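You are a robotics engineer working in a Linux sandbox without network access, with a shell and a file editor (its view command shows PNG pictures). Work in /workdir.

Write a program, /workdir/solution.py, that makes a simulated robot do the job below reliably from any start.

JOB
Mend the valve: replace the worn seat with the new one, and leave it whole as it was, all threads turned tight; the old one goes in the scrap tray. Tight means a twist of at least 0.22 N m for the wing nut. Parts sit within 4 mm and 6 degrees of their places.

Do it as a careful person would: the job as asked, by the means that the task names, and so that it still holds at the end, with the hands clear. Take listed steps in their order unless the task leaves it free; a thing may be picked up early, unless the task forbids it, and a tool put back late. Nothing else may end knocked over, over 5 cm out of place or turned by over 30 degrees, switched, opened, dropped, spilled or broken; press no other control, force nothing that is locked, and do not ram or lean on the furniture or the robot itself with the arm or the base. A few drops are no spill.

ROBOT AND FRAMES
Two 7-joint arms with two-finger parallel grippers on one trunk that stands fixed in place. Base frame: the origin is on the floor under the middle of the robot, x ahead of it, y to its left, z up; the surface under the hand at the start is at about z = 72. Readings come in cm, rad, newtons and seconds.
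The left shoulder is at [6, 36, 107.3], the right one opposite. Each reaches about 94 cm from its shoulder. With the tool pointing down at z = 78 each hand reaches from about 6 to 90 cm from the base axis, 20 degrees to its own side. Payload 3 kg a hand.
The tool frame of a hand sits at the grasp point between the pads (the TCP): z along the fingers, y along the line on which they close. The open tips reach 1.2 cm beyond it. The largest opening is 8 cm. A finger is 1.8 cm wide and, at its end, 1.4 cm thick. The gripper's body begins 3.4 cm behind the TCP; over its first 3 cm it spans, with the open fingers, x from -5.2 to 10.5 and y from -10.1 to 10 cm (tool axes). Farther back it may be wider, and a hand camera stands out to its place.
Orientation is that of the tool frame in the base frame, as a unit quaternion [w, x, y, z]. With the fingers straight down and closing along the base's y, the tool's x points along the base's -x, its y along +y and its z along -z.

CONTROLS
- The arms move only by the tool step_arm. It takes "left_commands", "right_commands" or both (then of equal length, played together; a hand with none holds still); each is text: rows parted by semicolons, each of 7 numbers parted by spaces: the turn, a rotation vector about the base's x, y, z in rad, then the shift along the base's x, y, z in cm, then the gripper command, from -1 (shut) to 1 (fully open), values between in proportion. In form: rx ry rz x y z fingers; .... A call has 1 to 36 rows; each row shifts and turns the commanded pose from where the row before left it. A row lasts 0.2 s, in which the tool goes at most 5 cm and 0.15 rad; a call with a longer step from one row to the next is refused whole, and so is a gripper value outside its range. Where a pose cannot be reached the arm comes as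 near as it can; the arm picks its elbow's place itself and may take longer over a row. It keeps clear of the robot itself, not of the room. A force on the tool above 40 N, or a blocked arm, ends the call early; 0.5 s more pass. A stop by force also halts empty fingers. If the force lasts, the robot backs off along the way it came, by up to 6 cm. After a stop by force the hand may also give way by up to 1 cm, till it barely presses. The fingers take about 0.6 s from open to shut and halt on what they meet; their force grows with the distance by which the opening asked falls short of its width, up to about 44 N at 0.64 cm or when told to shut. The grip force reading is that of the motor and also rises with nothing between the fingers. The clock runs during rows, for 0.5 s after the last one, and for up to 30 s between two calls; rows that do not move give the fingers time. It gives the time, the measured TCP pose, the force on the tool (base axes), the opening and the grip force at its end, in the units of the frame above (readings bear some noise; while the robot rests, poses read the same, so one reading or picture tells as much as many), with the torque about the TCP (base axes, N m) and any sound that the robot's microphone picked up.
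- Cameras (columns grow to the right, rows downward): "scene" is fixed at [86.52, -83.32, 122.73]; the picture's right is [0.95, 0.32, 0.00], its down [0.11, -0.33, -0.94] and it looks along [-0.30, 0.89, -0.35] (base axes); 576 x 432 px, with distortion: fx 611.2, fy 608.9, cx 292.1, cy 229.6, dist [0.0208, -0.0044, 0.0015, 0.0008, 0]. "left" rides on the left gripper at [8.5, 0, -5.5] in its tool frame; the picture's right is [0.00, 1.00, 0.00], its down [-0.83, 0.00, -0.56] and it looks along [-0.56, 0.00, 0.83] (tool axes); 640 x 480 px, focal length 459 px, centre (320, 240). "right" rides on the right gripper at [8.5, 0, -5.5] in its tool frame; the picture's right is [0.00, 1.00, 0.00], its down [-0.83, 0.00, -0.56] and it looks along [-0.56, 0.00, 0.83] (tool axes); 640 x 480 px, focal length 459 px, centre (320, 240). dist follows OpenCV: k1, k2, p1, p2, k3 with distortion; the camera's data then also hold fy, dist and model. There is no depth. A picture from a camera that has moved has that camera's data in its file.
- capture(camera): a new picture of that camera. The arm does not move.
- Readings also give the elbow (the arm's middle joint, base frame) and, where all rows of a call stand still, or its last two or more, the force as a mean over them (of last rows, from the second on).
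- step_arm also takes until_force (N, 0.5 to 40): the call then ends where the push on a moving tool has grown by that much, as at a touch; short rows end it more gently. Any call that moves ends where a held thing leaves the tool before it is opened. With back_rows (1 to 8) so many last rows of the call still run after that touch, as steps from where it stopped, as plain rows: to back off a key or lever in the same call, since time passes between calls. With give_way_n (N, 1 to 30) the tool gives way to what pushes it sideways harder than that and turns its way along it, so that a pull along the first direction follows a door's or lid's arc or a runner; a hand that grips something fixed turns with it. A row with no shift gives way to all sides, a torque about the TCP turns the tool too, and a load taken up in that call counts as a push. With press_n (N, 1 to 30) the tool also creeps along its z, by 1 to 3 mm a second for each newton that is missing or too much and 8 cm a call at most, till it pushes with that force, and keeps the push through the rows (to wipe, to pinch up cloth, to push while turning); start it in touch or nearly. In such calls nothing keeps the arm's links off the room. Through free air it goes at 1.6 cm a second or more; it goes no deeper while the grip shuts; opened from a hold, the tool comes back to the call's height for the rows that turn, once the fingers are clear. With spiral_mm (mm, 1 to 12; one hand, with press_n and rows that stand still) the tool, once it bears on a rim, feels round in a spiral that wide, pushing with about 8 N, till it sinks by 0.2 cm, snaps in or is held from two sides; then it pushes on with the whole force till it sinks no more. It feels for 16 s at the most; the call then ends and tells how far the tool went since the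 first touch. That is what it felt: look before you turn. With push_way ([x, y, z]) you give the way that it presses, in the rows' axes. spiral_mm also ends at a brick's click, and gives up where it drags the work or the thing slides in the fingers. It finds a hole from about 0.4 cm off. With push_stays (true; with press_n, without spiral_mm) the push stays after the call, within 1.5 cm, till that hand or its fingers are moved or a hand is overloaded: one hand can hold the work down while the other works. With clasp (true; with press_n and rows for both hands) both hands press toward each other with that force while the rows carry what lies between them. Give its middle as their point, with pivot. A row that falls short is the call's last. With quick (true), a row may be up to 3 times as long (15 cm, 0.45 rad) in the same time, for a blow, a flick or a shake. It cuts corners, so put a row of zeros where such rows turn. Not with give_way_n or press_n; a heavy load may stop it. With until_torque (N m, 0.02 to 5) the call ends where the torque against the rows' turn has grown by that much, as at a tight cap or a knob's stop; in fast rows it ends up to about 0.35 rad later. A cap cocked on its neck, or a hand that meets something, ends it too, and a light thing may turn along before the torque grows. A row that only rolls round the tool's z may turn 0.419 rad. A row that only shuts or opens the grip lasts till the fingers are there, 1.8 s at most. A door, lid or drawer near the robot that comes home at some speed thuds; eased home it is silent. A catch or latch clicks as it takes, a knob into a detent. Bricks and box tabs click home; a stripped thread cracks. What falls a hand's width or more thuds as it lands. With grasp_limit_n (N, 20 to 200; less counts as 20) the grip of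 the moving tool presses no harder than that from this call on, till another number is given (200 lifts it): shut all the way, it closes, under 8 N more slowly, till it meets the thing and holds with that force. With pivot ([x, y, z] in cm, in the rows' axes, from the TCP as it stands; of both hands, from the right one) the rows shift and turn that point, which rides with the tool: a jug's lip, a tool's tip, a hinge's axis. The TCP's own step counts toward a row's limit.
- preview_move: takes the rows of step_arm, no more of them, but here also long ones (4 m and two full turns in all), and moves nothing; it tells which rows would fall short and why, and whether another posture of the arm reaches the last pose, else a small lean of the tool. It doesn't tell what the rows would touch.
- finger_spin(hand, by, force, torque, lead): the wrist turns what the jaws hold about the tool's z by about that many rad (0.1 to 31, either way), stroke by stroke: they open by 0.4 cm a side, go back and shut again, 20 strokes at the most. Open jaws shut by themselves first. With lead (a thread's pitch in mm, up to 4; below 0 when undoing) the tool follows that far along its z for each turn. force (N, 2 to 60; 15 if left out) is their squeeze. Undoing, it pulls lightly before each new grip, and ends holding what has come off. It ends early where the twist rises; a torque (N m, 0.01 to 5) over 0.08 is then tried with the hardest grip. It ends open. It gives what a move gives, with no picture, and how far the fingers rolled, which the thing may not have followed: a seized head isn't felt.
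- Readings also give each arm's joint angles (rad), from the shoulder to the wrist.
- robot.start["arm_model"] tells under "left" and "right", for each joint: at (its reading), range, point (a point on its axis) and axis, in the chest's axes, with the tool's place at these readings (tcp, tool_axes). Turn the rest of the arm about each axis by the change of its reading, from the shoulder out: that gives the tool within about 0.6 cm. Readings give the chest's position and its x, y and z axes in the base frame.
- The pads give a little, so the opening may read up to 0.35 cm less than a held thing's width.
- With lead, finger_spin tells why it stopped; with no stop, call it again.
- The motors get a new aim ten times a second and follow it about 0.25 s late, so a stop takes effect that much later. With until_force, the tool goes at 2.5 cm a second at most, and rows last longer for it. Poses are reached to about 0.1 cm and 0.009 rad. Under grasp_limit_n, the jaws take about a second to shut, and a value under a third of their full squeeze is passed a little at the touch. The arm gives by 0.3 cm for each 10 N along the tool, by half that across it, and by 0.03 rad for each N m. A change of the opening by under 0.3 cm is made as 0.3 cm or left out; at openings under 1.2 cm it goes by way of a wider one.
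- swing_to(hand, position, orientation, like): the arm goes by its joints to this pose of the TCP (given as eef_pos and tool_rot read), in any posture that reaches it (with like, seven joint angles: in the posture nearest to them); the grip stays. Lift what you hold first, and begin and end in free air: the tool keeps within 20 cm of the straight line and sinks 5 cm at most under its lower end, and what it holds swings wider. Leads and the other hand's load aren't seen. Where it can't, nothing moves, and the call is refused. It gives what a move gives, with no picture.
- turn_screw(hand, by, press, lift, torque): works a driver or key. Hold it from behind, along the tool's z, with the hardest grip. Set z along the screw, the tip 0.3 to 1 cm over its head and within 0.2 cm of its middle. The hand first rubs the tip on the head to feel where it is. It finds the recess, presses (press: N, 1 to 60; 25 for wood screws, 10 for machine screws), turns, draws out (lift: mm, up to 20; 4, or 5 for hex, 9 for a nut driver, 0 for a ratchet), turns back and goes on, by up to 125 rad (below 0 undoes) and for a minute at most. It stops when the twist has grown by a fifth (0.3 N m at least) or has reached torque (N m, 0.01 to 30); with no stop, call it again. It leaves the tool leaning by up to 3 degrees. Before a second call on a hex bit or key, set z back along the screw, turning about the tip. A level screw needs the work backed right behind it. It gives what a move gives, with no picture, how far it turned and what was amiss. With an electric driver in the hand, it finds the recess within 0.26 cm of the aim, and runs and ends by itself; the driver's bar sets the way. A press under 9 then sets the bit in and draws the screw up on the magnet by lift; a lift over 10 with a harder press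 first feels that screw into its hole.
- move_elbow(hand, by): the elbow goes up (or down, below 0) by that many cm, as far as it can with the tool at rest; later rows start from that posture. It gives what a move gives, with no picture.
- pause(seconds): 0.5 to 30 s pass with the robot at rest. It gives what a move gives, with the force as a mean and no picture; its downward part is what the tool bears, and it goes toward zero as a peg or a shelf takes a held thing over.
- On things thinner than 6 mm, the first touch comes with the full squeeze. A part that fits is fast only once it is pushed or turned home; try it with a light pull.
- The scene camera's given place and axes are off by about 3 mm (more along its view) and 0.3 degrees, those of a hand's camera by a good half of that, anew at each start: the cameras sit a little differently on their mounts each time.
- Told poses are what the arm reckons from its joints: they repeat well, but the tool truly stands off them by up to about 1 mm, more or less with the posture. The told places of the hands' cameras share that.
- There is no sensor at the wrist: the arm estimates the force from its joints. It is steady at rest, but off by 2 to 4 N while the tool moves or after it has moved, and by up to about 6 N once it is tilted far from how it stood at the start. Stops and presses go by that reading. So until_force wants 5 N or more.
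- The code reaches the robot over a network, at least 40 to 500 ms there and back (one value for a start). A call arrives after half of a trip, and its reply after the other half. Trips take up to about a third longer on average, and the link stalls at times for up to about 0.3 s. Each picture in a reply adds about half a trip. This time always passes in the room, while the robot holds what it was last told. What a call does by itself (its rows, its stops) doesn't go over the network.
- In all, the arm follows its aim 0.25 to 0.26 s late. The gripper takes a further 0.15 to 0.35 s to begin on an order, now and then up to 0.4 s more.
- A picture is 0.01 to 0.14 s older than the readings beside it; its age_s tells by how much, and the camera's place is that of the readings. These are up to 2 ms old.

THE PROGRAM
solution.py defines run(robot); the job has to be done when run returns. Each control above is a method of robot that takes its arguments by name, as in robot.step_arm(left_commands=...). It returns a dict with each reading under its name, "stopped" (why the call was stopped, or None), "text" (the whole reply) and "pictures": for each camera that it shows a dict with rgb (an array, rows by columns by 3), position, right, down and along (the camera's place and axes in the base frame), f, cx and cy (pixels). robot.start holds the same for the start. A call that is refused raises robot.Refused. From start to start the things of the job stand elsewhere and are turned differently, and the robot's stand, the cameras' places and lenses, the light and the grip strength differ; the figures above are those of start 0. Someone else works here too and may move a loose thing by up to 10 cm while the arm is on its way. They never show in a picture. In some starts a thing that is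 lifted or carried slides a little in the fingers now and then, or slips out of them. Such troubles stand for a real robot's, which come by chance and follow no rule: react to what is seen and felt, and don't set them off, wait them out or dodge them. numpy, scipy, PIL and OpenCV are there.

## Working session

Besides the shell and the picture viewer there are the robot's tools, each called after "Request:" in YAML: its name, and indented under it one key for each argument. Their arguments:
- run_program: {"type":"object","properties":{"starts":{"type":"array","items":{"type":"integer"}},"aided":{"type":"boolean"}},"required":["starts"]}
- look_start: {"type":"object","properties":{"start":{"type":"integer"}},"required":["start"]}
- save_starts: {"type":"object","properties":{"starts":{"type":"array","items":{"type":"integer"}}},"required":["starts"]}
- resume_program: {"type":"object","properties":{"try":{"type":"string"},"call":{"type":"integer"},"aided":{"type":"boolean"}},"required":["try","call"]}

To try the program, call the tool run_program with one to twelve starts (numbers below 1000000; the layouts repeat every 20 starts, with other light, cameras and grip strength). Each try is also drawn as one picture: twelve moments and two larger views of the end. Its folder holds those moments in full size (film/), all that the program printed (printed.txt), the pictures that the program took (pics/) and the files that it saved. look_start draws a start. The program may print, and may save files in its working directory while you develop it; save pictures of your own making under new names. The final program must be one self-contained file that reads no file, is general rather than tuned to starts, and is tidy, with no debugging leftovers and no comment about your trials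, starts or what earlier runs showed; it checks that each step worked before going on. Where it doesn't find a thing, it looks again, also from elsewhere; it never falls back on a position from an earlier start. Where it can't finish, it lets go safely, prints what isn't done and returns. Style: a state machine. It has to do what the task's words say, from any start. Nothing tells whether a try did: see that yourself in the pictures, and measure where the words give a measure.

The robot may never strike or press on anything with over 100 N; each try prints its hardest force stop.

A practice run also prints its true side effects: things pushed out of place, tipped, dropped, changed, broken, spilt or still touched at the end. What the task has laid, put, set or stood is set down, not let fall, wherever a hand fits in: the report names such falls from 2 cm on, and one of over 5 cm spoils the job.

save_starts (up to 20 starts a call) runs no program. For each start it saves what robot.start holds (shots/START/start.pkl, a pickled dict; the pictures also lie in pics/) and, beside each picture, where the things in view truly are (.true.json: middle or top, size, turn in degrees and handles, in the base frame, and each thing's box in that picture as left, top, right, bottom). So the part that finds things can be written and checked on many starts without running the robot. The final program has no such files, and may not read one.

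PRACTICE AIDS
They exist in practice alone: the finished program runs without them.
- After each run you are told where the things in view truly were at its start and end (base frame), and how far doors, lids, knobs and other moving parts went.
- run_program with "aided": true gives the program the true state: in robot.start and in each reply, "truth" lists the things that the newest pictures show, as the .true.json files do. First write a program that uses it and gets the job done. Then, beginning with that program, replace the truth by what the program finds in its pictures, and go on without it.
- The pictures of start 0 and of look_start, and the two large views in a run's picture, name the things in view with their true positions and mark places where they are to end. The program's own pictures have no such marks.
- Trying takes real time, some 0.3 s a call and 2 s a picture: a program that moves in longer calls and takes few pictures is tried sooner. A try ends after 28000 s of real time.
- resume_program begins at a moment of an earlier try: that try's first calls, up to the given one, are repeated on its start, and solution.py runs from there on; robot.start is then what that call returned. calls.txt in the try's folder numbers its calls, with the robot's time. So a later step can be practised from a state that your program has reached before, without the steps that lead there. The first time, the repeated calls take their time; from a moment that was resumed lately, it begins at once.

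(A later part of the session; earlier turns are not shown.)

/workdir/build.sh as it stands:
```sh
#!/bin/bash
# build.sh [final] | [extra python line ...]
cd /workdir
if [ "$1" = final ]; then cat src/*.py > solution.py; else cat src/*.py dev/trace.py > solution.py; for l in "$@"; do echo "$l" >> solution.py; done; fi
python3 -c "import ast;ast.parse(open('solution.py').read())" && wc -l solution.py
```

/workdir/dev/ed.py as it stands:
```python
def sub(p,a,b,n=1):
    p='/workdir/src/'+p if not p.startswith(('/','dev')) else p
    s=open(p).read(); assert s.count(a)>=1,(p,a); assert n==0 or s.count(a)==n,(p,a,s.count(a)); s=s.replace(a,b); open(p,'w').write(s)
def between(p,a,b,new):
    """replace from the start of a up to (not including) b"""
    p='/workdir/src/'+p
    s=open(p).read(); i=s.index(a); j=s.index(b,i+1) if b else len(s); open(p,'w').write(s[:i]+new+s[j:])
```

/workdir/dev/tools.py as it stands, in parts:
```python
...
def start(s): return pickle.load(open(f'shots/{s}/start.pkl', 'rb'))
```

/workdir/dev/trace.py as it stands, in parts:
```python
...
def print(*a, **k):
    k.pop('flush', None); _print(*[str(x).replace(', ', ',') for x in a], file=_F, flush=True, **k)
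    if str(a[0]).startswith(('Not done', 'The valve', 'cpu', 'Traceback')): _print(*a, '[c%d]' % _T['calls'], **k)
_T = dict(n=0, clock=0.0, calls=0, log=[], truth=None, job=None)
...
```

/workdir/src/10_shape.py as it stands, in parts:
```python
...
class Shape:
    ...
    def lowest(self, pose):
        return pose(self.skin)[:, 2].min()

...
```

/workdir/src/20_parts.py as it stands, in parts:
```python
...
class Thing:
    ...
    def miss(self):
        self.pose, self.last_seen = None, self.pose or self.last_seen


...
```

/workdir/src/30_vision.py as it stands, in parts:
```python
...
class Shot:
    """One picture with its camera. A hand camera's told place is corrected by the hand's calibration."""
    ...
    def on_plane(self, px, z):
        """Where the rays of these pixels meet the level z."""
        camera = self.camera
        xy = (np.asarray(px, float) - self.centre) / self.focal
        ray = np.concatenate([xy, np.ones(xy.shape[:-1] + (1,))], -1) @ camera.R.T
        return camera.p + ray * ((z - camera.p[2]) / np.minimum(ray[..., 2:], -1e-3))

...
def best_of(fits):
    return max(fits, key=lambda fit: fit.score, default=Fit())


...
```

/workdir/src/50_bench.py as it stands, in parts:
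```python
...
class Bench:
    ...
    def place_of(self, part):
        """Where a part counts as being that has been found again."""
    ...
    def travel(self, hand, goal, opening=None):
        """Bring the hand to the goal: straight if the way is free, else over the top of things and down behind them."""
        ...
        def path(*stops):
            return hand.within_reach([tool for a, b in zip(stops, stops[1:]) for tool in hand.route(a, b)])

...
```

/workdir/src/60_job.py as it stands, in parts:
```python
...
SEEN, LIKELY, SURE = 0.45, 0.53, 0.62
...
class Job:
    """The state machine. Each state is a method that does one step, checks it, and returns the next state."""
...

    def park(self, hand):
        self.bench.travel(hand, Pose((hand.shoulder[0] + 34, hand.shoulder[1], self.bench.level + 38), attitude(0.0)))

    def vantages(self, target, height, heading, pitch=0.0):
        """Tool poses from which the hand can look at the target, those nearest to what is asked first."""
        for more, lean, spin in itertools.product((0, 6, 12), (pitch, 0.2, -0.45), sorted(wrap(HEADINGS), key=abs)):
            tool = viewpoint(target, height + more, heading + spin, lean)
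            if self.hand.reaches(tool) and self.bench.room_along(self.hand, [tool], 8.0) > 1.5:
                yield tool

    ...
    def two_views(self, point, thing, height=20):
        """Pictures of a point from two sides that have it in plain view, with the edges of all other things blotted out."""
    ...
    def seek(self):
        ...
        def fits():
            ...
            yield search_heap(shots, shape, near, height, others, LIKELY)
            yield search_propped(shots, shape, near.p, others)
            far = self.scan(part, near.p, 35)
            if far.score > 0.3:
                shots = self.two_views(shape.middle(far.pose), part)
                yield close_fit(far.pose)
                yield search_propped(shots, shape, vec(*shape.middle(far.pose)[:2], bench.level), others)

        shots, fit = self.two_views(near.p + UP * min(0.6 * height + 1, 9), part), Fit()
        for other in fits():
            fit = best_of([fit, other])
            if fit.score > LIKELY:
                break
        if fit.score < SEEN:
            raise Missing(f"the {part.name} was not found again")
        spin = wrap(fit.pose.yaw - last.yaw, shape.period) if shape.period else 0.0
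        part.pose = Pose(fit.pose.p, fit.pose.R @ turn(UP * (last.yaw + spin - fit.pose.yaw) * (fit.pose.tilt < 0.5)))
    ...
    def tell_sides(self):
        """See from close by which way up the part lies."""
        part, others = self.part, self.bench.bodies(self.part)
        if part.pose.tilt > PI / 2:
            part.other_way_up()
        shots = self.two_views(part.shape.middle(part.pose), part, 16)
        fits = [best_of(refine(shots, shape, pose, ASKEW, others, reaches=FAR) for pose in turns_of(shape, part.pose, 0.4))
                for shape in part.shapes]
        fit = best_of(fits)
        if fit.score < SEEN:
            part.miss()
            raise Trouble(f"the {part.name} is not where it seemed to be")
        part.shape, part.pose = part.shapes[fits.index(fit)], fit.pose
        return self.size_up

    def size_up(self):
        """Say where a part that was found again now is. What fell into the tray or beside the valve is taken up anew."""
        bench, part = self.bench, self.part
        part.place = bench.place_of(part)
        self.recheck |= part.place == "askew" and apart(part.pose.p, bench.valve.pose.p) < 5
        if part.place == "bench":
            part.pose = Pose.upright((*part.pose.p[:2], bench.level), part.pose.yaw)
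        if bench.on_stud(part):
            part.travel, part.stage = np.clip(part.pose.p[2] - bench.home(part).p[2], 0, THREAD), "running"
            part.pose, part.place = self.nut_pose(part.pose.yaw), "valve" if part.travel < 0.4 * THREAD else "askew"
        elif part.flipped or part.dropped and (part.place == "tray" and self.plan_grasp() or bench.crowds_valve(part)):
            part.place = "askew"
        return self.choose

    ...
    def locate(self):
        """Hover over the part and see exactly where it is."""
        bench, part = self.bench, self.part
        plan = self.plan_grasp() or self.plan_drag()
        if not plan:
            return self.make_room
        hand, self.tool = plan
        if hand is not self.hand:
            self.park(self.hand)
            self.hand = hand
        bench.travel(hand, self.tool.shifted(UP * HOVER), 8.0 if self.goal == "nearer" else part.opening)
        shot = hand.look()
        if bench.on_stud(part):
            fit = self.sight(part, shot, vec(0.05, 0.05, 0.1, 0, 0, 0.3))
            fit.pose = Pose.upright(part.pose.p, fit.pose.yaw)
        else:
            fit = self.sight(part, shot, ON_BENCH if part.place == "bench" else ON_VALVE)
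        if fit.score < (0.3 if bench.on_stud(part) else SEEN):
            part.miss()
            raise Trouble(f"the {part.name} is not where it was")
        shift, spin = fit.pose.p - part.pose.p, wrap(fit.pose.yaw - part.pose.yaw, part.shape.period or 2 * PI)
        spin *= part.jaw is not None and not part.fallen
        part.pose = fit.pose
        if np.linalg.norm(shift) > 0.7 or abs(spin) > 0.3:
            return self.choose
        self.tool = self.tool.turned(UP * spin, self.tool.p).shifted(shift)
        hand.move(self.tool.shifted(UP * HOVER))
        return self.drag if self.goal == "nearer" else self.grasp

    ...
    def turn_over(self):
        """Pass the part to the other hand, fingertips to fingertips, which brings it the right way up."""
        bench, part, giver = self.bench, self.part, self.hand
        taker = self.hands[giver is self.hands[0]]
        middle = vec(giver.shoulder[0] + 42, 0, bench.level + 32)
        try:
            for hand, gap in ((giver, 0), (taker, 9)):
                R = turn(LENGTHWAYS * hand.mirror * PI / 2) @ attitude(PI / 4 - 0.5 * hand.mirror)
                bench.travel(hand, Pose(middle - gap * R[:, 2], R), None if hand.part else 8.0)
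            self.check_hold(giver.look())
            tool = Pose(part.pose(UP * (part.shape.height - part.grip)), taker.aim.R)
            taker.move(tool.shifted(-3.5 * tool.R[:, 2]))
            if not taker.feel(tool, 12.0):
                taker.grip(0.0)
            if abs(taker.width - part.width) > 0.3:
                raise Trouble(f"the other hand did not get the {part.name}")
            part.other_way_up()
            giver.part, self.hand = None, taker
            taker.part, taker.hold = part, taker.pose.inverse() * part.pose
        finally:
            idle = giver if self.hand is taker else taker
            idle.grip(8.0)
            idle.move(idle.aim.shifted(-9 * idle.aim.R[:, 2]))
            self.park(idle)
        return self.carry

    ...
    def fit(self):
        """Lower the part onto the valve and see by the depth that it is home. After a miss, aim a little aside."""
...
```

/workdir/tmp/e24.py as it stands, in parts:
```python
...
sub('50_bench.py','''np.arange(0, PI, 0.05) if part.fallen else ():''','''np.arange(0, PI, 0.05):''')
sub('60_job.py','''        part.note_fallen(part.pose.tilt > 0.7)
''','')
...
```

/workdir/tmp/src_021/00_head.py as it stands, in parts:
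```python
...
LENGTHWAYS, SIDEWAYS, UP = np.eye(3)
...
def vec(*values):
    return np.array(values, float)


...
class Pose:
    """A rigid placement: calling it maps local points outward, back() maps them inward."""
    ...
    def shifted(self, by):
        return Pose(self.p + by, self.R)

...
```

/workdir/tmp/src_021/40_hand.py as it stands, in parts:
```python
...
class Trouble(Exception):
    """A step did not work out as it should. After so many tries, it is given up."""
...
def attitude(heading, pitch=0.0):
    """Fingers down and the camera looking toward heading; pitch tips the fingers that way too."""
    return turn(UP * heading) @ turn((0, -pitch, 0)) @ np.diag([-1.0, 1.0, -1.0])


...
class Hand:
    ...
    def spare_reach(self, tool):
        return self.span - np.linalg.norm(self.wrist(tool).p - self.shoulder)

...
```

View /workdir/tmp/m.png

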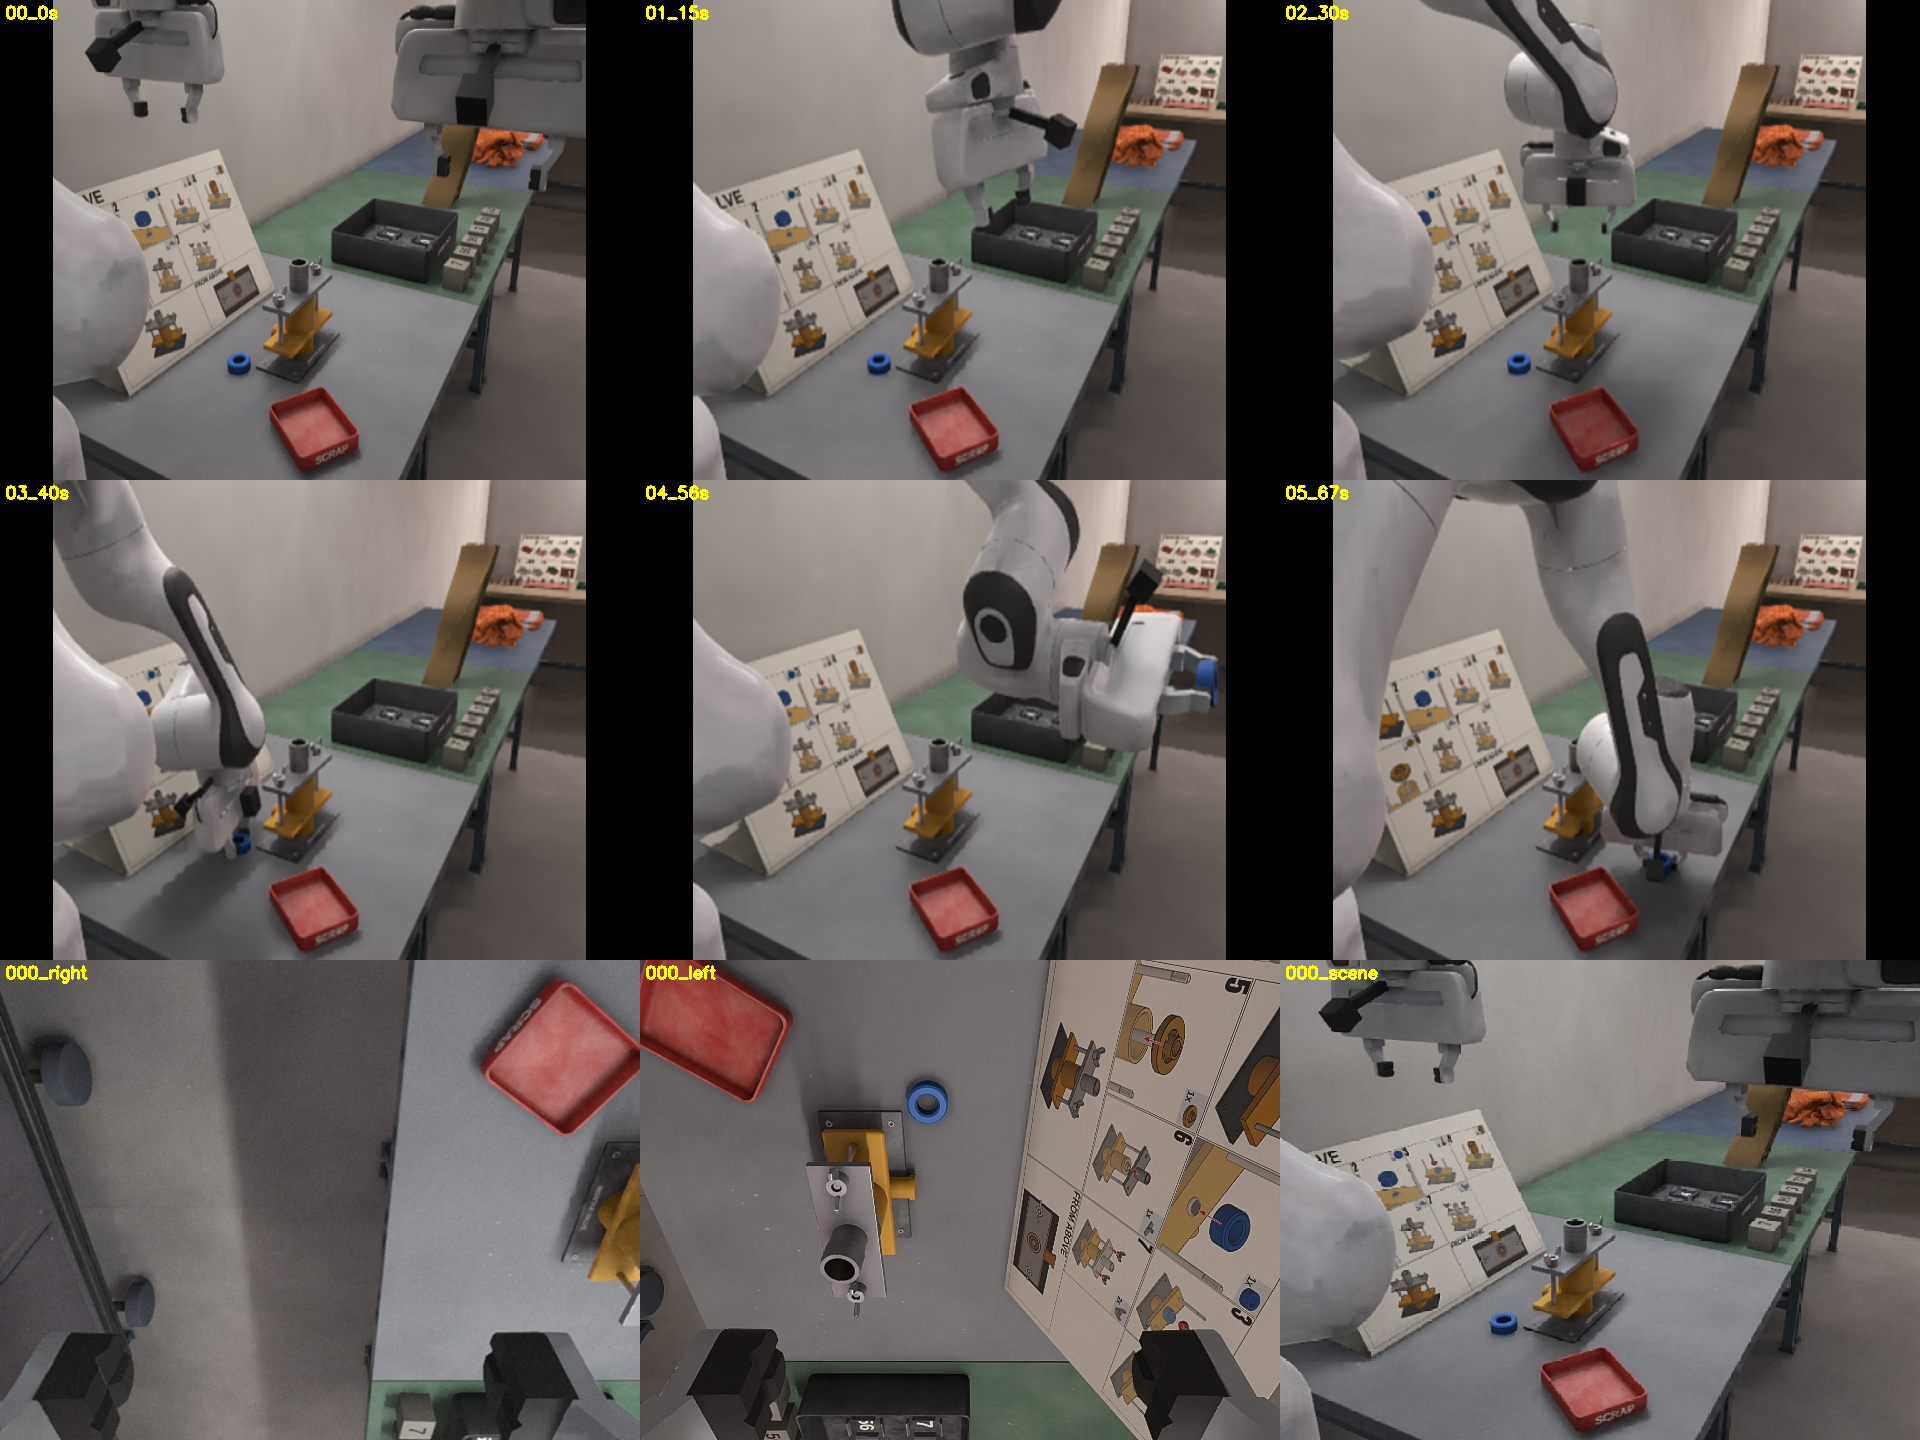

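```bash
cd /workdir && python3 - <<'E'
import pickle,numpy as np
exec(open('src/00_head.py').read()+open('src/10_shape.py').read()+open('src/20_parts.py').read()+open('src/30_vision.py').read())
d=pickle.load(open('shots/9/start.pkl','rb'))
s=Shot(d['pictures']['right'])
for px in ((65,112),(133,342),(0,60),(130,385)):
    print(px,s.on_plane(np.array(px,float),5).round(0))
print(d['right_joint angles'],d['left_joint angles'])
E
grep -h "leant\|blocked" runs/0[12]*/trace.txt | sed 's/[0-9]\+/N/g' | sort | uniq -c | sort -rn | head; grep -l "leant" runs/*/trace.txt
```

```text
(65, 112) [ 70. -56.   5.]
(133, 342) [151. -58.   5.]
(0, 60) [ 58. -67.   5.]
(130, 385) [174. -64.   5.]
[0.801, -0.024, 0.089, 1.998, 0.002, 1.166, 0.888] [-0.417, -0.454, 0.0, 2.405, 0.0, 1.192, -0.415]
     44       ! N ['the right forearm leant on something,up to N N','hardest press of base,trunk or arm so far: N N']
      3       ! N ['the right forearm leant on something,up to N N','hardest press of base,trunk or arm so far: N N','stopped in row N (right hand): the arm was blocked (forearm on something outside); the commanded pose is now the measured one']
      2 Trouble: the right hand did not get through (stopped in row N (right hand): the arm was blocked (forearm on something outside); the commanded pose is now the measured one).
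      1       ! N ['the right forearm leant on something,up to N N']
      1       ! N ['the right forearm leant on something,up to N N','stopped in row N (right hand): the arm was blocked (forearm on something outside); the commanded pose is now the measured one']
runs/024_start9/trace.txt
```

```bash
cd /workdir && cp -r src tmp/src_024 && python3 - <<'E'
import sys; sys.path.insert(0,'dev')
from ed import *
sub('60_job.py','''    def park(self, hand):
        self.bench.travel(hand, Pose((hand.shoulder[0] + 34, hand.shoulder[1], self.bench.level + 38), attitude(0.0)))
''','''    def park(self, hand):
        """Draw the hand back before its shoulder, but no farther aside than it takes to be out of the way."""
        x, y, _ = hand.shoulder
        if self.bench.valve.pose:
            y = np.clip(y, *(self.bench.valve.pose.p[1] + vec(-55, 55)))
        self.bench.travel(hand, Pose((x + 34, y, self.bench.level + 38), attitude(0.0)))
''')
sub('60_job.py','''        """See from close by which way up the part lies."""''','''        """See from close by which way up the part lies. It counts as upside down only if that fits clearly better."""''')
sub('60_job.py','''        fit = best_of(fits)
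        if fit.score < SEEN:
            part.miss()
            raise Trouble(f"the {part.name} is not where it seemed to be")
        part.shape, part.pose = part.shapes[fits.index(fit)], fit.pose
''','''        flipped = int(fits[0].score < 0.91 * fits[1].score)
        if fits[flipped].score < SEEN:
            part.miss()
            raise Trouble(f"the {part.name} is not where it seemed to be")
        part.shape, part.pose = part.shapes[flipped], fits[flipped].pose
''')
sub('60_job.py','''middle = vec(giver.shoulder[0] + 42, 0, bench.level + 32)''','''middle = vec(giver.shoulder[0] + 42, 0.4 * bench.valve.pose.p[1], bench.level + 32)''')
E
cat > tmp/flip.py <<'E'
_choose0 = Job.choose
def _fchoose(s):
    p = s.bench.new
    if not s.felt_height or any(x.place == 'hand' or not x.pose for x in s.bench.parts) and p.pose: return _choose0(s)
    if not p.pose: s.part = p; return s.seek
    n = _T['flip'] = _T.get('flip', 0) + 1
    if n in (1, 3): p.shape = p.shapes[1]; p.place = 'askew'; s.part, s.goal = p, 'bench'; return s.locate
    if n in (2, 4): p.miss(); s.part = p; return s.seek
    return None
_fchoose.__name__ = 'pick'
Job.choose = _fchoose
STOP_IF = lambda s, st: _T['calls'] > 220
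E
./build.sh "$(cat tmp/flip.py)"
```

```text
2232 solution.py
```

Request:
run_program:
  starts: [9,2,13,3]
  aided: true

```text
start 9: the program ran to its end; ended at 268 s after 125 calls; force stops 0; side effects: none; picture: runs/025_start9/film.png
truly, at the start (base frame, cm): new seat middle [53.3, 49.3, 72.8], turned 66.0 degrees; valve barrel middle [62.9, 42.0, 79.0], turned 0.0 degrees; stem guide middle [62.9, 42.0, 82.0], turned 0.0 degrees; outlet cover middle [62.9, 42.0, 84.9], turned 0.0 degrees; wing nut middle [56.3, 42.0, 84.3], turned 0.0 degrees; wing nut middle [69.5, 42.0, 84.3], turned 0.0 degrees; scrap top [45.6, 29.6, 72.4], turned -34.0 degrees; leaflet middle [59.5, 69.2, 85.3], turned -3.0 degrees; scrap tray middle [45.6, 29.6, 73.2], turned -34.0 degrees
truly, at the end (base frame, cm): new seat middle [55.9, 21.4, 72.8], turned 30.0 degrees; valve barrel middle [62.9, 42.0, 79.0], turned 0.0 degrees; stem guide middle [62.9, 42.0, 82.0], turned 0.0 degrees; outlet cover middle [62.9, 42.0, 84.9], turned 0.0 degrees; wing nut middle [56.3, 42.0, 84.3], turned 0.0 degrees; scrap top [45.6, 29.6, 72.4], turned -34.0 degrees; scrap tray middle [45.6, 29.6, 73.2], turned -34.0 degrees
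cpu 11 s, clock 268, calls 125, troubles 0 [c125]

start 2: the program ran to its end; ended at 261 s after 125 calls; force stops 0; side effects: none; picture: runs/025_start2/film.png
truly, at the start (base frame, cm): new seat middle [55.7, -16.2, 72.8], turned -113.0 degrees; valve barrel middle [70.6, -11.2, 79.0], turned -45.0 degrees; stem guide middle [70.6, -11.2, 82.0], turned -45.0 degrees; outlet cover middle [70.6, -11.2, 84.9], turned -45.0 degrees; wing nut middle [66.0, -6.6, 84.3], turned -45.0 degrees; wing nut middle [75.3, -15.9, 84.3], turned -45.0 degrees; scrap top [49.8, 4.0, 72.4], turned -56.0 degrees; scrap tray middle [49.8, 4.0, 73.2], turned -56.0 degrees
truly, at the end (base frame, cm): new seat middle [45.0, -12.3, 72.8], turned -142.0 degrees; valve barrel middle [70.6, -11.2, 79.0], turned -45.0 degrees; stem guide middle [70.6, -11.2, 82.0], turned -45.0 degrees; outlet cover middle [70.6, -11.2, 84.9], turned -45.0 degrees; wing nut middle [66.0, -6.6, 84.3], turned -45.0 degrees; wing nut middle [63.9, -25.0, 73.2], turned -96.0 degrees; scrap top [49.8, 4.0, 72.4], turned -56.0 degrees; scrap tray middle [49.8, 4.0, 73.2], turned -56.0 degrees
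cpu 12 s, clock 261, calls 125, troubles 0 [c125]

start 13: the program ran to its end; ended at 264 s after 125 calls; force stops 0; side effects: none; picture: runs/025_start13/film.png
truly, at the start (base frame, cm): new seat middle [69.8, -17.7, 72.8], turned 130.0 degrees; valve barrel middle [70.6, -4.2, 79.0], turned -45.0 degrees; stem guide middle [70.6, -4.2, 82.0], turned -45.0 degrees; outlet cover middle [70.6, -4.2, 84.9], turned -45.0 degrees; wing nut middle [66.0, 0.5, 84.3], turned -45.0 degrees; wing nut middle [75.3, -8.8, 84.3], turned -45.0 degrees; scrap top [56.5, 5.6, 72.4], turned -45.0 degrees; scrap tray middle [56.5, 5.6, 73.2], turned -45.0 degrees; leaflet middle [85.8, 16.9, 85.3], turned -61.0 degrees
truly, at the end (base frame, cm): new seat middle [46.9, -7.4, 72.8], turned 103.0 degrees; valve barrel middle [70.6, -4.2, 79.0], turned -45.0 degrees; stem guide middle [70.6, -4.2, 82.0], turned -45.0 degrees; outlet cover middle [70.6, -4.2, 84.9], turned -45.0 degrees; wing nut middle [66.0, 0.5, 84.3], turned -45.0 degrees; wing nut middle [60.7, -12.7, 73.2], turned -120.0 degrees; scrap top [56.5, 5.6, 72.4], turned -45.0 degrees; scrap tray middle [56.5, 5.6, 73.2], turned -45.0 degrees; leaflet middle [85.8, 16.9, 85.3], turned -61.0 degrees
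cpu 12 s, clock 264, calls 125, troubles 0 [c125]

start 3: the program ran to its end; ended at 266 s after 125 calls; force stops 1, the hardest at 40 N; side effects: none; picture: runs/025_start3/film.png
truly, at the start (base frame, cm): new seat middle [61.5, 6.1, 72.8], turned 32.0 degrees; valve barrel middle [70.6, -4.2, 79.0], turned -45.0 degrees; stem guide middle [70.6, -4.2, 82.0], turned -45.0 degrees; outlet cover middle [70.6, -4.2, 84.9], turned -45.0 degrees; wing nut middle [66.0, 0.5, 84.3], turned -45.0 degrees; wing nut middle [75.3, -8.8, 84.3], turned -45.0 degrees; scrap top [52.7, 14.4, 72.4], turned -25.0 degrees; leaflet middle [80.1, 17.9, 85.3], turned -50.0 degrees; scrap tray middle [52.7, 14.4, 73.2], turned -25.0 degrees
truly, at the end (base frame, cm): new seat middle [51.2, -9.6, 72.8], turned 76.0 degrees; valve barrel middle [70.6, -4.2, 79.0], turned -45.0 degrees; stem guide middle [70.6, -4.2, 82.0], turned -45.0 degrees; outlet cover middle [70.6, -4.2, 84.9], turned -45.0 degrees; wing nut middle [66.0, 0.5, 84.3], turned -45.0 degrees; wing nut middle [61.9, -15.9, 73.2], turned -100.0 degrees; scrap tray middle [52.7, 14.4, 73.2], turned -25.0 degrees; leaflet middle [80.1, 17.9, 85.3], turned -50.0 degrees
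cpu 11 s, clock 266, calls 125, troubles 0 [c125]
```

```bash
cd /workdir && grep -h "Sides\|Found\|Trouble\|leant" runs/025_start*/trace.txt | cut -c1-200; grep -n -B12 -A6 "STOP" runs/025_start3/trace.txt | grep -B12 -A6 -i "force.*40\|above" | cut -c1-260 | head -50; python3 - <<'E'
import pickle,numpy as np
for s in (9,2,13,3):
    L=pickle.load(open(f'runs/025_start{s}/log.pkl','rb'))['log']
    for side in ('right','left'):
        e=np.array([l[2][side+'_elbow'] for l in L if side+'_elbow' in l[2]])
        print(s,side,e.min(0).round(),e.max(0).round())
E
```

```text
Sides: new seat up 0.73 down 0.91 [([47.0,-7.4,72.8],-142.0,180)]
Found: new seat askew FLIPPED [47.03,-7.48,72.04] yaw-11 tilt0.0 uvz[-14.3,-19.1,-0.0] cpu2 [47.0,-7.5,72.8] [([47.0,-7.4,72.8],-142.0,180)]
Sides: new seat up 0.92 down 0.91 [([46.9,-7.4,72.8],103.0,0)]
Found: new seat bench [47.02,-7.41,72.04] yaw-30 tilt0.0 uvz[-14.4,-19.1,-0.0] cpu2 [47.0,-7.4,72.8] [([46.9,-7.4,72.8],103.0,0)]
Sides: new seat up 0.58 down 0.72 [([45.0,-12.4,72.8],103.0,179)]
Found: new seat askew FLIPPED [45.3,-12.46,72.01] yaw-11 tilt0.0 uvz[-17.0,-18.9,-0.0] cpu2 [45.3,-12.5,72.8] [([45.0,-12.4,72.8],103.0,179)]
Sides: new seat up 0.72 down 0.72 [([45.0,-12.3,72.8],-142.0,0)]
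Found: new seat bench [45.29,-12.31,72.01] yaw171 tilt0.0 uvz[-17.2,-18.8,-0.0] cpu3 [45.3,-12.3,72.8] [([45.0,-12.3,72.8],-142.0,0)]
Sides: new seat up 0.72 down 0.92 [([51.4,-9.2,72.8],-114.0,180)]
Found: new seat askew FLIPPED [51.39,-9.23,71.61] yaw-79 tilt1.8 uvz[-10.0,-17.2,-0.4] cpu2 [51.4,-9.2,72.4] [([51.4,-9.2,72.8],-114.0,180)]
Sides: new seat up 0.86 down 0.88 [([51.2,-9.6,72.8],76.0,0)]
Found: new seat bench [51.25,-9.6,72.05] yaw42 tilt0.0 uvz[-9.8,-17.5,-0.0] cpu2 [51.3,-9.6,72.8] [([51.2,-9.6,72.8],76.0,0)]
Sides: new seat up 0.52 down 0.58 [([55.5,21.4,72.8],-109.0,180)]
Found: new seat askew FLIPPED [55.68,21.51,72.15] yaw-44 tilt5.8 uvz[-7.2,-20.4,0.1] cpu1 [55.7,21.4,72.9] [([55.5,21.4,72.8],-109.0,180)]
Sides: new seat up 0.62 down 0.58 [([55.9,21.4,72.8],30.0,0)]
Found: new seat bench [56.22,21.4,72.03] yaw-35 tilt0.0 uvz[-6.7,-20.5,-0.0] cpu1 [56.2,21.4,72.8] [([55.9,21.4,72.8],30.0,0)]
--
119-      c92 t203 l n12  p[51.87,-9.02,83.19] err[0.06,-0.01,-0.01] roll-1.24 w7.96 F[0,0,1] M-0.26
120-Sides: new seat up 0.72 down 0.92 [([51.4,-9.2,72.8],-114.0,180)]
121-== c93 t203 size_up new seat bench
122-Found: new seat askew FLIPPED [51.39,-9.23,71.61] yaw-79 tilt1.8 uvz[-10.0,-17.2,-0.4] cpu2 [51.4,-9.2,72.4] [([51.4,-9.2,72.8],-114.0,180)]
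123-== c93 t203 pick new seat bench
124-== c93 t203 locate new seat bench
125-      c94 t209 l n21  p[40.06,35.98,110.09] err[0.06,-0.03,0.04] roll0.79 w7.96 F[1,-2,0] M-0.22
126-      c95 t212 r n14  p[51.42,-9.25,79.91] err[0.02,-0.06,-0.12] roll-0.76 w5.49 F[1,-2,-1] M0.03
127-    sight c96 new seat 0.73 [51.47,-9.14,71.62] yaw-79 tilt1.3 d[0.08,0.09,0.01] [([51.4,-9.2,72.8],-114.0,180)]
128-      c97 t213 r n1  p[51.49,-9.15,80.05] err[0.01,-0.05,0.02] roll-0.76 w5.49 F[2,0,-2] M-0.03
129-== c97 t213 grasp new seat bench
130-      ! 98 ['stopped in row 15 (right hand): the force on the tool passed its limit at 40 N (the readings are from after the stop); the commanded pose is now the measured one']
131:      c98 t217 r n15 f8 p[51.48,-9.18,73.26] err[-0.0,-0.08,-0.0] roll-0.76 w5.49 F[1,0,-2] M-0.01 STOP
132-      c99 t218 r n2  p[51.48,-9.18,73.26] err[-0.0,-0.08,-0.0] roll-0.76 w4.12 F[1,0,-2] M0.00
133-== c99 t218 lift new seat bench
134-      c100 t220 r n6 f30 p[51.45,-9.17,75.75] err[-0.03,-0.07,-0.01] roll-0.77 w4.14 F[2,-1,-2] M0.03
135-== c100 t220 turn_over new seat bench
136-      c101 t226 r n26  p[48.0,-1.68,104.12] err[-0.02,-0.03,0.07] roll-0.43 w4.12 F[1,-3,-1] M0.33 pitch0.29 joints[-0.3,0.1,0.6,2.4,1.8,1.3,-1.3] j7roll-0.50
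9 right [ -8. -40. 105.] [ 22.  -5. 139.]
9 left [ -8.  29. 112.] [ 38.  50. 140.]
2 right [ -6. -38. 119.] [ 36. -18. 140.]
2 left [ -8.  10. 123.] [ 23.  40. 138.]
13 right [ -5. -35. 117.] [ 36. -11. 140.]
13 left [ -8.  12. 125.] [ 24.  38. 139.]
3 right [ -7. -35. 118.] [ 36. -17. 139.]
3 left [ -8.  12. 122.] [ 27.  37. 139.]
```

```bash
cd /workdir && python3 - <<'E'
import sys; sys.path.insert(0,'dev')
from ed import *
sub('60_job.py','''        if hand is not self.hand:
            self.park(self.hand)
            self.hand = hand
        bench.travel''','''        self.use(hand)
        bench.travel''')
sub('60_job.py','''    def vantages(self''','''    def use(self, hand):
        if hand is not self.hand:
            self.park(self.hand)
            self.hand = hand

    def vantages(self''')
sub('60_job.py','''        shots, fit = self.two_views(near.p + UP''','''        if self.hands[0].spare_reach(Pose(near.p + UP * 15, attitude(0.0))) > 0:
            self.use(self.hands[0])
        shots, fit = self.two_views(near.p + UP''')
sub('60_job.py','''        part.place = bench.place_of(part)
        self.recheck |=''','''        part.pose = part.pose.shifted(UP * max(bench.level - part.shape.lowest(part.pose), 0))
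        part.place = bench.place_of(part)
        self.recheck |=''')
E
grep -n "^== \|Trouble\|Made\|Found" runs/021_start3/trace.txt | sed -n 1,40p | cut -c1-170; echo; grep -n "choose\|Trouble\|Made\|Found" runs/021_start13/trace.txt | cut -c1-190 | tail -32
```

```text
1:== c0 t0 find_valve  
4:== c1 t3 survey  
17:== c9 t16 measure  
22:== c15 t31 choose  
23:== c15 t31 locate second wing nut bench
27:== c18 t34 grasp second wing nut bench
32:== c21 t42 unscrew second wing nut bench
65:== c53 t128 lift second wing nut bench
68:Trouble: the second wing nut slipped out of the fingers.
69:== c55 t132 draw_back second wing nut bench
72:== c57 t136 choose second wing nut bench
73:== c57 t136 seek second wing nut bench
103:Found: second wing nut askew [79.68,2.88,74.63] yaw113 tilt138.9 uvz[1.5,11.4,2.6] cpu160 [80.5,2.9,73.7] [([66.0,0.5,84.3],-45.0,0),([78.5,0.9,72.8],28.0,120)]
105:== c81 t247 choose second wing nut bench
106:== c81 t247 locate second wing nut bench
107:== c81 t247 make_room second wing nut bench
108:Trouble: no hand can get at the second wing nut.
109:== c81 t247 back_off new seat bench
113:== c84 t266 choose new seat bench
114:== c84 t266 seek second wing nut bench
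144:Found: second wing nut askew [80.13,2.21,74.68] yaw112 tilt137.7 uvz[2.3,11.2,2.6] cpu122 [81.0,2.2,73.7] [([66.0,0.5,84.3],-45.0,0),([78.5,0.9,72.8],28.0,120)]
146:== c108 t373 choose second wing nut bench
147:== c108 t373 locate second wing nut bench
148:== c108 t373 make_room second wing nut bench
149:Trouble: no hand can get at the second wing nut.
150:== c108 t373 back_off new seat bench
154:== c111 t391 choose new seat bench
155:== c111 t391 seek second wing nut bench
185:Found: second wing nut askew [80.08,2.27,74.69] yaw113 tilt138.9 uvz[2.2,11.2,2.6] cpu129 [80.9,2.3,73.7] [([66.0,0.5,84.3],-45.0,0),([78.5,0.9,72.8],28.0,120)]
187:== c135 t503 choose second wing nut bench
188:== c135 t503 locate second wing nut bench
189:== c135 t503 make_room second wing nut bench
190:Trouble: no hand can get at the second wing nut.
191:== c135 t503 back_off new seat bench
195:== c138 t525 choose new seat bench
196:== c138 t525 seek second wing nut bench
226:Found: second wing nut askew [80.59,2.28,74.14] yaw78 tilt111.7 uvz[2.6,11.6,2.1] cpu137 [81.6,1.6,73.7] [([66.0,0.5,84.3],-45.0,0),([78.5,0.9,72.8],28.0,120)]
228:== c162 t640 choose second wing nut bench
229:== c162 t640 locate second wing nut bench
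230:== c162 t640 make_room second wing nut bench

440:Trouble: the cover slipped out of the fingers.
444:== c310 t624 choose cover valve
449:Found: cover bench [79.99,-27.83,72.04] yaw17 tilt0.0 uvz[23.3,-10.1,-0.0] cpu1 [80.0,-27.8,74.6] [([79.9,-27.8,74.6],17.0,0)]
451:== c314 t629 choose cover valve
475:== c331 t657 choose cover valve
524:== c372 t772 choose first wing nut valve
527:Trouble: no hand can get at the second wing nut.
530:== c373 t774 choose worn seat bench
535:Found: second wing nut askew [68.97,-10.78,71.96] yaw-68 tilt8.2 uvz[3.5,-5.9,-0.1] cpu1 [68.8,-10.9,73.2] [([66.0,0.5,84.3],19.0,0),([68.7,-10.8,73.2],-63.0,0)]
537:== c377 t780 choose second wing nut bench
540:Trouble: no hand can get at the second wing nut.
543:== c378 t782 choose worn seat bench
548:Found: second wing nut bench [68.82,-10.86,72.04] yaw-63 tilt0.0 uvz[3.4,-6.1,-0.0] cpu0 [68.8,-10.9,73.3] [([66.0,0.5,84.3],19.0,0),([68.7,-10.8,73.2],-63.0,0)]
550:== c382 t786 choose second wing nut bench
553:Trouble: no hand can get at the second wing nut.
556:== c383 t788 choose worn seat bench
561:Found: second wing nut bench [68.77,-10.86,72.04] yaw-64 tilt0.0 uvz[3.4,-6.1,-0.0] cpu0 [68.8,-10.9,73.3] [([66.0,0.5,84.3],19.0,0),([68.7,-10.8,73.2],-63.0,0)]
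563:== c387 t792 choose second wing nut bench
566:Trouble: no hand can get at the second wing nut.
569:== c388 t795 choose worn seat bench
574:Found: second wing nut bench [68.8,-10.87,72.04] yaw-63 tilt0.0 uvz[3.4,-6.1,-0.0] cpu0 [68.8,-10.9,73.3] [([66.0,0.5,84.3],19.0,0),([68.7,-10.8,73.2],-63.0,0)]
576:== c392 t800 choose second wing nut bench
579:Trouble: no hand can get at the second wing nut.
582:== c393 t802 choose worn seat bench
587:Found: second wing nut bench [68.78,-10.88,72.04] yaw-63 tilt0.0 uvz[3.4,-6.1,-0.0] cpu0 [68.8,-10.9,73.3] [([66.0,0.5,84.3],19.0,0),([68.7,-10.8,73.2],-63.0,0)]
589:== c397 t806 choose second wing nut bench
592:Trouble: no hand can get at the second wing nut.
595:== c398 t808 choose worn seat bench
600:Found: second wing nut bench [68.79,-10.86,72.04] yaw-63 tilt0.0 uvz[3.4,-6.1,-0.0] cpu0 [68.8,-10.9,73.3] [([66.0,0.5,84.3],19.0,0),([68.7,-10.8,73.2],-63.0,0)]
602:== c402 t812 choose second wing nut bench
605:Trouble: no hand can get at the second wing nut.
608:== c403 t814 choose worn seat bench
```

```bash
cd /workdir && cat dev/res.py; ./build.sh "$(python3 dev/res.py 021_start3 57)" "STOP_IF=lambda s,st: st.__name__=='locate' and s.part.name=='first wing nut' or _T['calls']>150"
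```

```text
import pickle,sys
d=pickle.load(open('runs/%s/log.pkl'%sys.argv[1],'rb'))['states']
c=max(k for k in d if k<=int(sys.argv[2])); print('resume at',c,file=sys.stderr); print('RESUME=%r'%d[c])
2228 solution.pyresume at 57
```

Request:
resume_program:
  try: "021_start3"
  call: 57
  aided: true

```text
start 3: the program ran to its end; ended at 136 s after 0 calls; force stops 0; side effects: none; picture: runs/026_start3/film.png
truly, at the start (base frame, cm): new seat middle [61.5, 6.1, 72.8], turned 32.0 degrees; valve barrel middle [70.6, -4.2, 79.0], turned -45.0 degrees; stem guide middle [70.6, -4.2, 82.0], turned -45.0 degrees; outlet cover middle [70.6, -4.2, 84.9], turned -45.0 degrees; wing nut middle [66.0, 0.5, 84.3], turned -45.0 degrees; wing nut middle [75.3, -8.8, 84.3], turned -45.0 degrees; scrap top [52.7, 14.4, 72.4], turned -25.0 degrees; leaflet middle [80.1, 17.9, 85.3], turned -50.0 degrees; scrap tray middle [52.7, 14.4, 73.2], turned -25.0 degrees
truly, at the end (base frame, cm): new seat middle [61.5, 6.1, 72.8], turned 32.0 degrees; valve barrel middle [70.6, -4.2, 79.0], turned -45.0 degrees; stem guide middle [70.6, -4.2, 82.0], turned -45.0 degrees; outlet cover middle [70.6, -4.2, 84.9], turned -45.0 degrees; wing nut middle [66.0, 0.5, 84.3], turned -45.0 degrees; wing nut middle [78.5, 0.9, 72.8], turned 28.0 degrees; scrap top [52.7, 14.4, 72.4], turned -25.0 degrees; leaflet middle [80.1, 17.9, 85.3], turned -50.0 degrees; scrap tray middle [52.7, 14.4, 73.2], turned -25.0 degrees
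Traceback (most recent call last):
  File "solution.py", line 2180, in run
    _trun(job)
    ~~~~~^^^^^
  File "solution.py", line 2153, in _trun
    try: state = state()
                 ~~~~~^^
  File "solution.py", line 2217, in seek
    _T['t0'] = time.process_time(); r = _seek(s); p = s.part
                                        ~~~~~^^^
  File "solution.py", line 1482, in seek
    near, cloud = Pose.upright((*last.p[:2], bench.level), last.yaw), bench.cloud()
                                 ^^^^^^
AttributeError: 'NoneType' object has no attribute 'p'
Traceback (most recent call last):
  File "solution.py", line 2180, in run
    _trun(job)
    ~~~~~^^^^^
  File "solution.py", line 2153, in _trun
    try: state = state()
                 ~~~~~^^
  File "solution.py", line 2217, in seek
    _T['t0'] = time.process_time(); r = _seek(s); p = s.part
                                        ~~~~~^^^
  File "solution.py", line 1482, in seek
    near, cloud = Pose.upright((*last.p[:2], bench.level), last.yaw), bench.cloud()
                                 ^^^^^^
AttributeError: 'NoneType' object has no attribute 'p'
 [c0]
cpu 0 s, clock 0, calls 0, troubles 0 [c0]
```

```bash
cd /workdir && sed -n 65,72p runs/021_start3/trace.txt | cut -c1-150; python3 - <<'E'
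import pickle
d=pickle.load(open('runs/021_start3/log.pkl','rb'))['states'][57]
print({k:list(v.keys()) for k,v in d['things'].items()}['second wing nut'])
E
./build.sh "$(python3 dev/res.py 021_start3 57)" "RESUME['things']['second wing nut'].update(last_seen=([75.3,-8.8,86.5],np.eye(3).tolist()),dropped=True)" "STOP_IF=lambda s,st: st.__name__=='locate' and s.part.name=='first wing nut' or _T['calls']>150"
```

```text
== c53 t128 lift second wing nut bench
      ! 54 ['stopped in row 6 (right hand): the held thing left the tool; the commanded pose is now the measured one']
      c55 t132 r n6 f30 p[75.29,-8.74,88.46] err[-0.04,0.08,0.08] roll1.97 w0.00 F[1,-1,0] M-0.10
Trouble: the second wing nut slipped out of the fingers.
== c55 t132 draw_back second wing nut bench
      c56 t134 r n9 f15 p[75.28,-8.7,92.41] err[-0.05,0.12,0.03] roll1.97 w0.00 F[2,1,-1] M-0.09
      c57 t136 r n2  p[75.29,-8.71,92.44] err[-0.04,0.11,0.06] roll1.97 w8.00 F[2,1,-1] M-0.08
== c57 t136 choose second wing nut bench
['pose', 'place', 'travel', 'twist', 'stage']
2229 solution.pyresume at 57
```

Request:
resume_program:
  try: "021_start3"
  call: 57
  aided: true

```text
start 3: the program ran to its end; ended at 1101 s after 159 calls; force stops 0; side effects: none; picture: runs/027_start3/film.png
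truly, at the start (base frame, cm): new seat middle [61.5, 6.1, 72.8], turned 32.0 degrees; valve barrel middle [70.6, -4.2, 79.0], turned -45.0 degrees; stem guide middle [70.6, -4.2, 82.0], turned -45.0 degrees; outlet cover middle [70.6, -4.2, 84.9], turned -45.0 degrees; wing nut middle [66.0, 0.5, 84.3], turned -45.0 degrees; wing nut middle [75.3, -8.8, 84.3], turned -45.0 degrees; scrap top [52.7, 14.4, 72.4], turned -25.0 degrees; leaflet middle [80.1, 17.9, 85.3], turned -50.0 degrees; scrap tray middle [52.7, 14.4, 73.2], turned -25.0 degrees
truly, at the end (base frame, cm): new seat middle [61.5, 6.1, 72.8], turned 32.0 degrees; valve barrel middle [70.6, -4.2, 79.0], turned -45.0 degrees; stem guide middle [70.6, -4.2, 82.0], turned -45.0 degrees; outlet cover middle [70.6, -4.2, 84.9], turned -45.0 degrees; wing nut middle [66.0, 0.5, 84.3], turned -45.0 degrees; wing nut middle [78.5, 0.9, 72.8], turned 28.0 degrees; scrap top [52.7, 14.4, 72.4], turned -25.0 degrees; leaflet middle [80.1, 17.9, 85.3], turned -50.0 degrees; scrap tray middle [52.7, 14.4, 73.2], turned -25.0 degrees
cpu 1092 s, clock 1101, calls 159, troubles 5 [c159]
```

```bash
cd /workdir && grep  "^== \|Trouble\|Made\|Found\|search\|seek" runs/027_start3/trace.txt | cut -c1-190 | head -70
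```

```text
== c0 t0 choose  
== c0 t0 seek second wing nut 
    search c4 2 shots 0.42 [78.95,0.05,72.06] yaw37 tilt0.0
    search c6 1 shots 0.32 [74.69,-1.01,72.06] yaw123 tilt0.0
    search c6 1 shots 0.30 [80.46,2.37,72.96] yaw-107 tilt91.5
    search c8 1 shots 0.33 [72.57,1.25,72.06] yaw145 tilt0.0
    search c8 1 shots 0.38 [79.06,-0.49,72.96] yaw-155 tilt90.8
    search c10 1 shots 0.33 [87.93,-3.02,72.06] yaw32 tilt0.0
    search c10 1 shots 0.38 [92.33,-30.58,72.94] yaw135 tilt87.0
    search c12 1 shots 0.32 [77.03,0.55,72.06] yaw35 tilt0.0
    search c12 1 shots 0.48 [78.66,0.19,72.96] yaw-171 tilt90.4
    search c14 1 shots 0.28 [76.63,0.51,72.06] yaw36 tilt0.0
    search c14 1 shots 0.55 [79.11,-0.02,72.96] yaw-145 tilt108.0
    search c16 1 shots 0.28 [54.25,7.58,72.06] yaw24 tilt0.0
    search c16 1 shots 0.28 [59.31,6.33,72.96] yaw48 tilt85.8
    search c18 1 shots 0.25 [69.85,-9.09,72.06] yaw-2 tilt0.0
    search c18 1 shots 0.28 [91.31,-27.79,72.96] yaw-179 tilt95.6
    search c20 1 shots 0.25 [73.43,-12.6,72.06] yaw168 tilt0.0
    search c20 1 shots 0.30 [76.53,0.11,72.96] yaw92 tilt91.5
    seek score 0.49
== c24 t286 size_up second wing nut 
Found: second wing nut askew [78.95,-0.04,73.44] yaw-151 tilt117.3 uvz[3.0,8.8,1.4] cpu220 [78.4,1.0,72.9] [([66.0,0.5,84.3],-45.0,0),([78.5,0.9,72.8],28.0,120)]
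== c24 t286 choose second wing nut 
== c24 t286 locate second wing nut bench
== c24 t286 make_room second wing nut bench
Trouble: no hand can get at the second wing nut.
== c24 t286 back_off second wing nut bench
== c27 t308 choose second wing nut bench
== c27 t308 seek second wing nut bench
    search c31 2 shots 0.36 [73.71,0.15,72.06] yaw142 tilt0.0
    search c33 1 shots 0.36 [74.86,-0.91,72.06] yaw129 tilt0.0
    search c33 1 shots 0.30 [78.76,0.11,72.94] yaw-154 tilt89.8
    search c35 1 shots 0.31 [79.62,1.82,72.06] yaw12 tilt0.0
    search c35 1 shots 0.45 [78.76,-0.2,72.94] yaw-158 tilt91.5
    search c37 1 shots 0.29 [92.79,-0.21,72.06] yaw27 tilt0.0
    search c37 1 shots 0.37 [100.88,-21.77,72.94] yaw121 tilt91.2
    search c39 1 shots 0.31 [76.57,0.51,72.06] yaw38 tilt0.0
    search c39 1 shots 0.50 [79.13,0.1,72.96] yaw-141 tilt104.7
    search c41 1 shots 0.37 [66.28,19.17,72.06] yaw130 tilt0.0
    search c41 1 shots 0.31 [56.89,19.77,72.96] yaw-25 tilt89.9
    search c43 1 shots 0.25 [63.17,1.09,72.06] yaw45 tilt0.0
    search c43 1 shots 0.30 [80.73,2.18,72.96] yaw-96 tilt92.1
    search c45 1 shots 0.27 [87.66,-3.53,72.06] yaw33 tilt0.0
    search c45 1 shots 0.28 [95.52,-17.04,72.96] yaw-172 tilt96.7
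    search c47 1 shots 0.47 [78.78,0.17,72.06] yaw39 tilt0.0
    search c47 1 shots 0.36 [76.92,-0.36,72.96] yaw120 tilt89.5
    seek score 0.54
== c51 t464 size_up second wing nut bench
Found: second wing nut askew [78.95,-0.05,73.44] yaw-151 tilt117.6 uvz[3.0,8.8,1.4] cpu148 [78.4,0.9,72.8] [([66.0,0.5,84.3],-45.0,0),([78.5,0.9,72.8],28.0,120)]
== c51 t464 choose second wing nut bench
== c51 t464 locate second wing nut bench
== c51 t464 make_room second wing nut bench
Trouble: no hand can get at the second wing nut.
== c51 t464 back_off second wing nut bench
== c54 t469 choose second wing nut bench
== c54 t469 seek second wing nut bench
    search c58 2 shots 0.36 [73.63,0.2,72.06] yaw144 tilt0.0
    search c60 1 shots 0.36 [83.98,-1.85,72.06] yaw135 tilt0.0
    search c60 1 shots 0.34 [78.37,0.09,72.94] yaw-166 tilt92.5
    search c62 1 shots 0.30 [78.5,0.62,72.06] yaw59 tilt0.0
    search c62 1 shots 0.43 [78.77,-0.19,72.94] yaw-158 tilt91.2
    search c64 1 shots 0.35 [94.01,0.57,72.06] yaw27 tilt0.0
    search c64 1 shots 0.36 [100.71,-22.15,72.94] yaw134 tilt88.6
    search c66 1 shots 0.30 [76.42,0.58,72.06] yaw35 tilt0.0
    search c66 1 shots 0.48 [79.1,0.13,72.96] yaw-141 tilt104.7
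    search c68 1 shots 0.35 [62.33,24.17,72.06] yaw134 tilt0.0
    search c68 1 shots 0.30 [56.87,19.79,72.96] yaw-24 tilt91.0
    search c70 1 shots 0.25 [53.54,7.56,72.06] yaw173 tilt0.0
    search c70 1 shots 0.31 [80.79,2.23,72.96] yaw-95 tilt92.0
    search c72 1 shots 0.26 [87.7,-3.52,72.06] yaw32 tilt0.0
```

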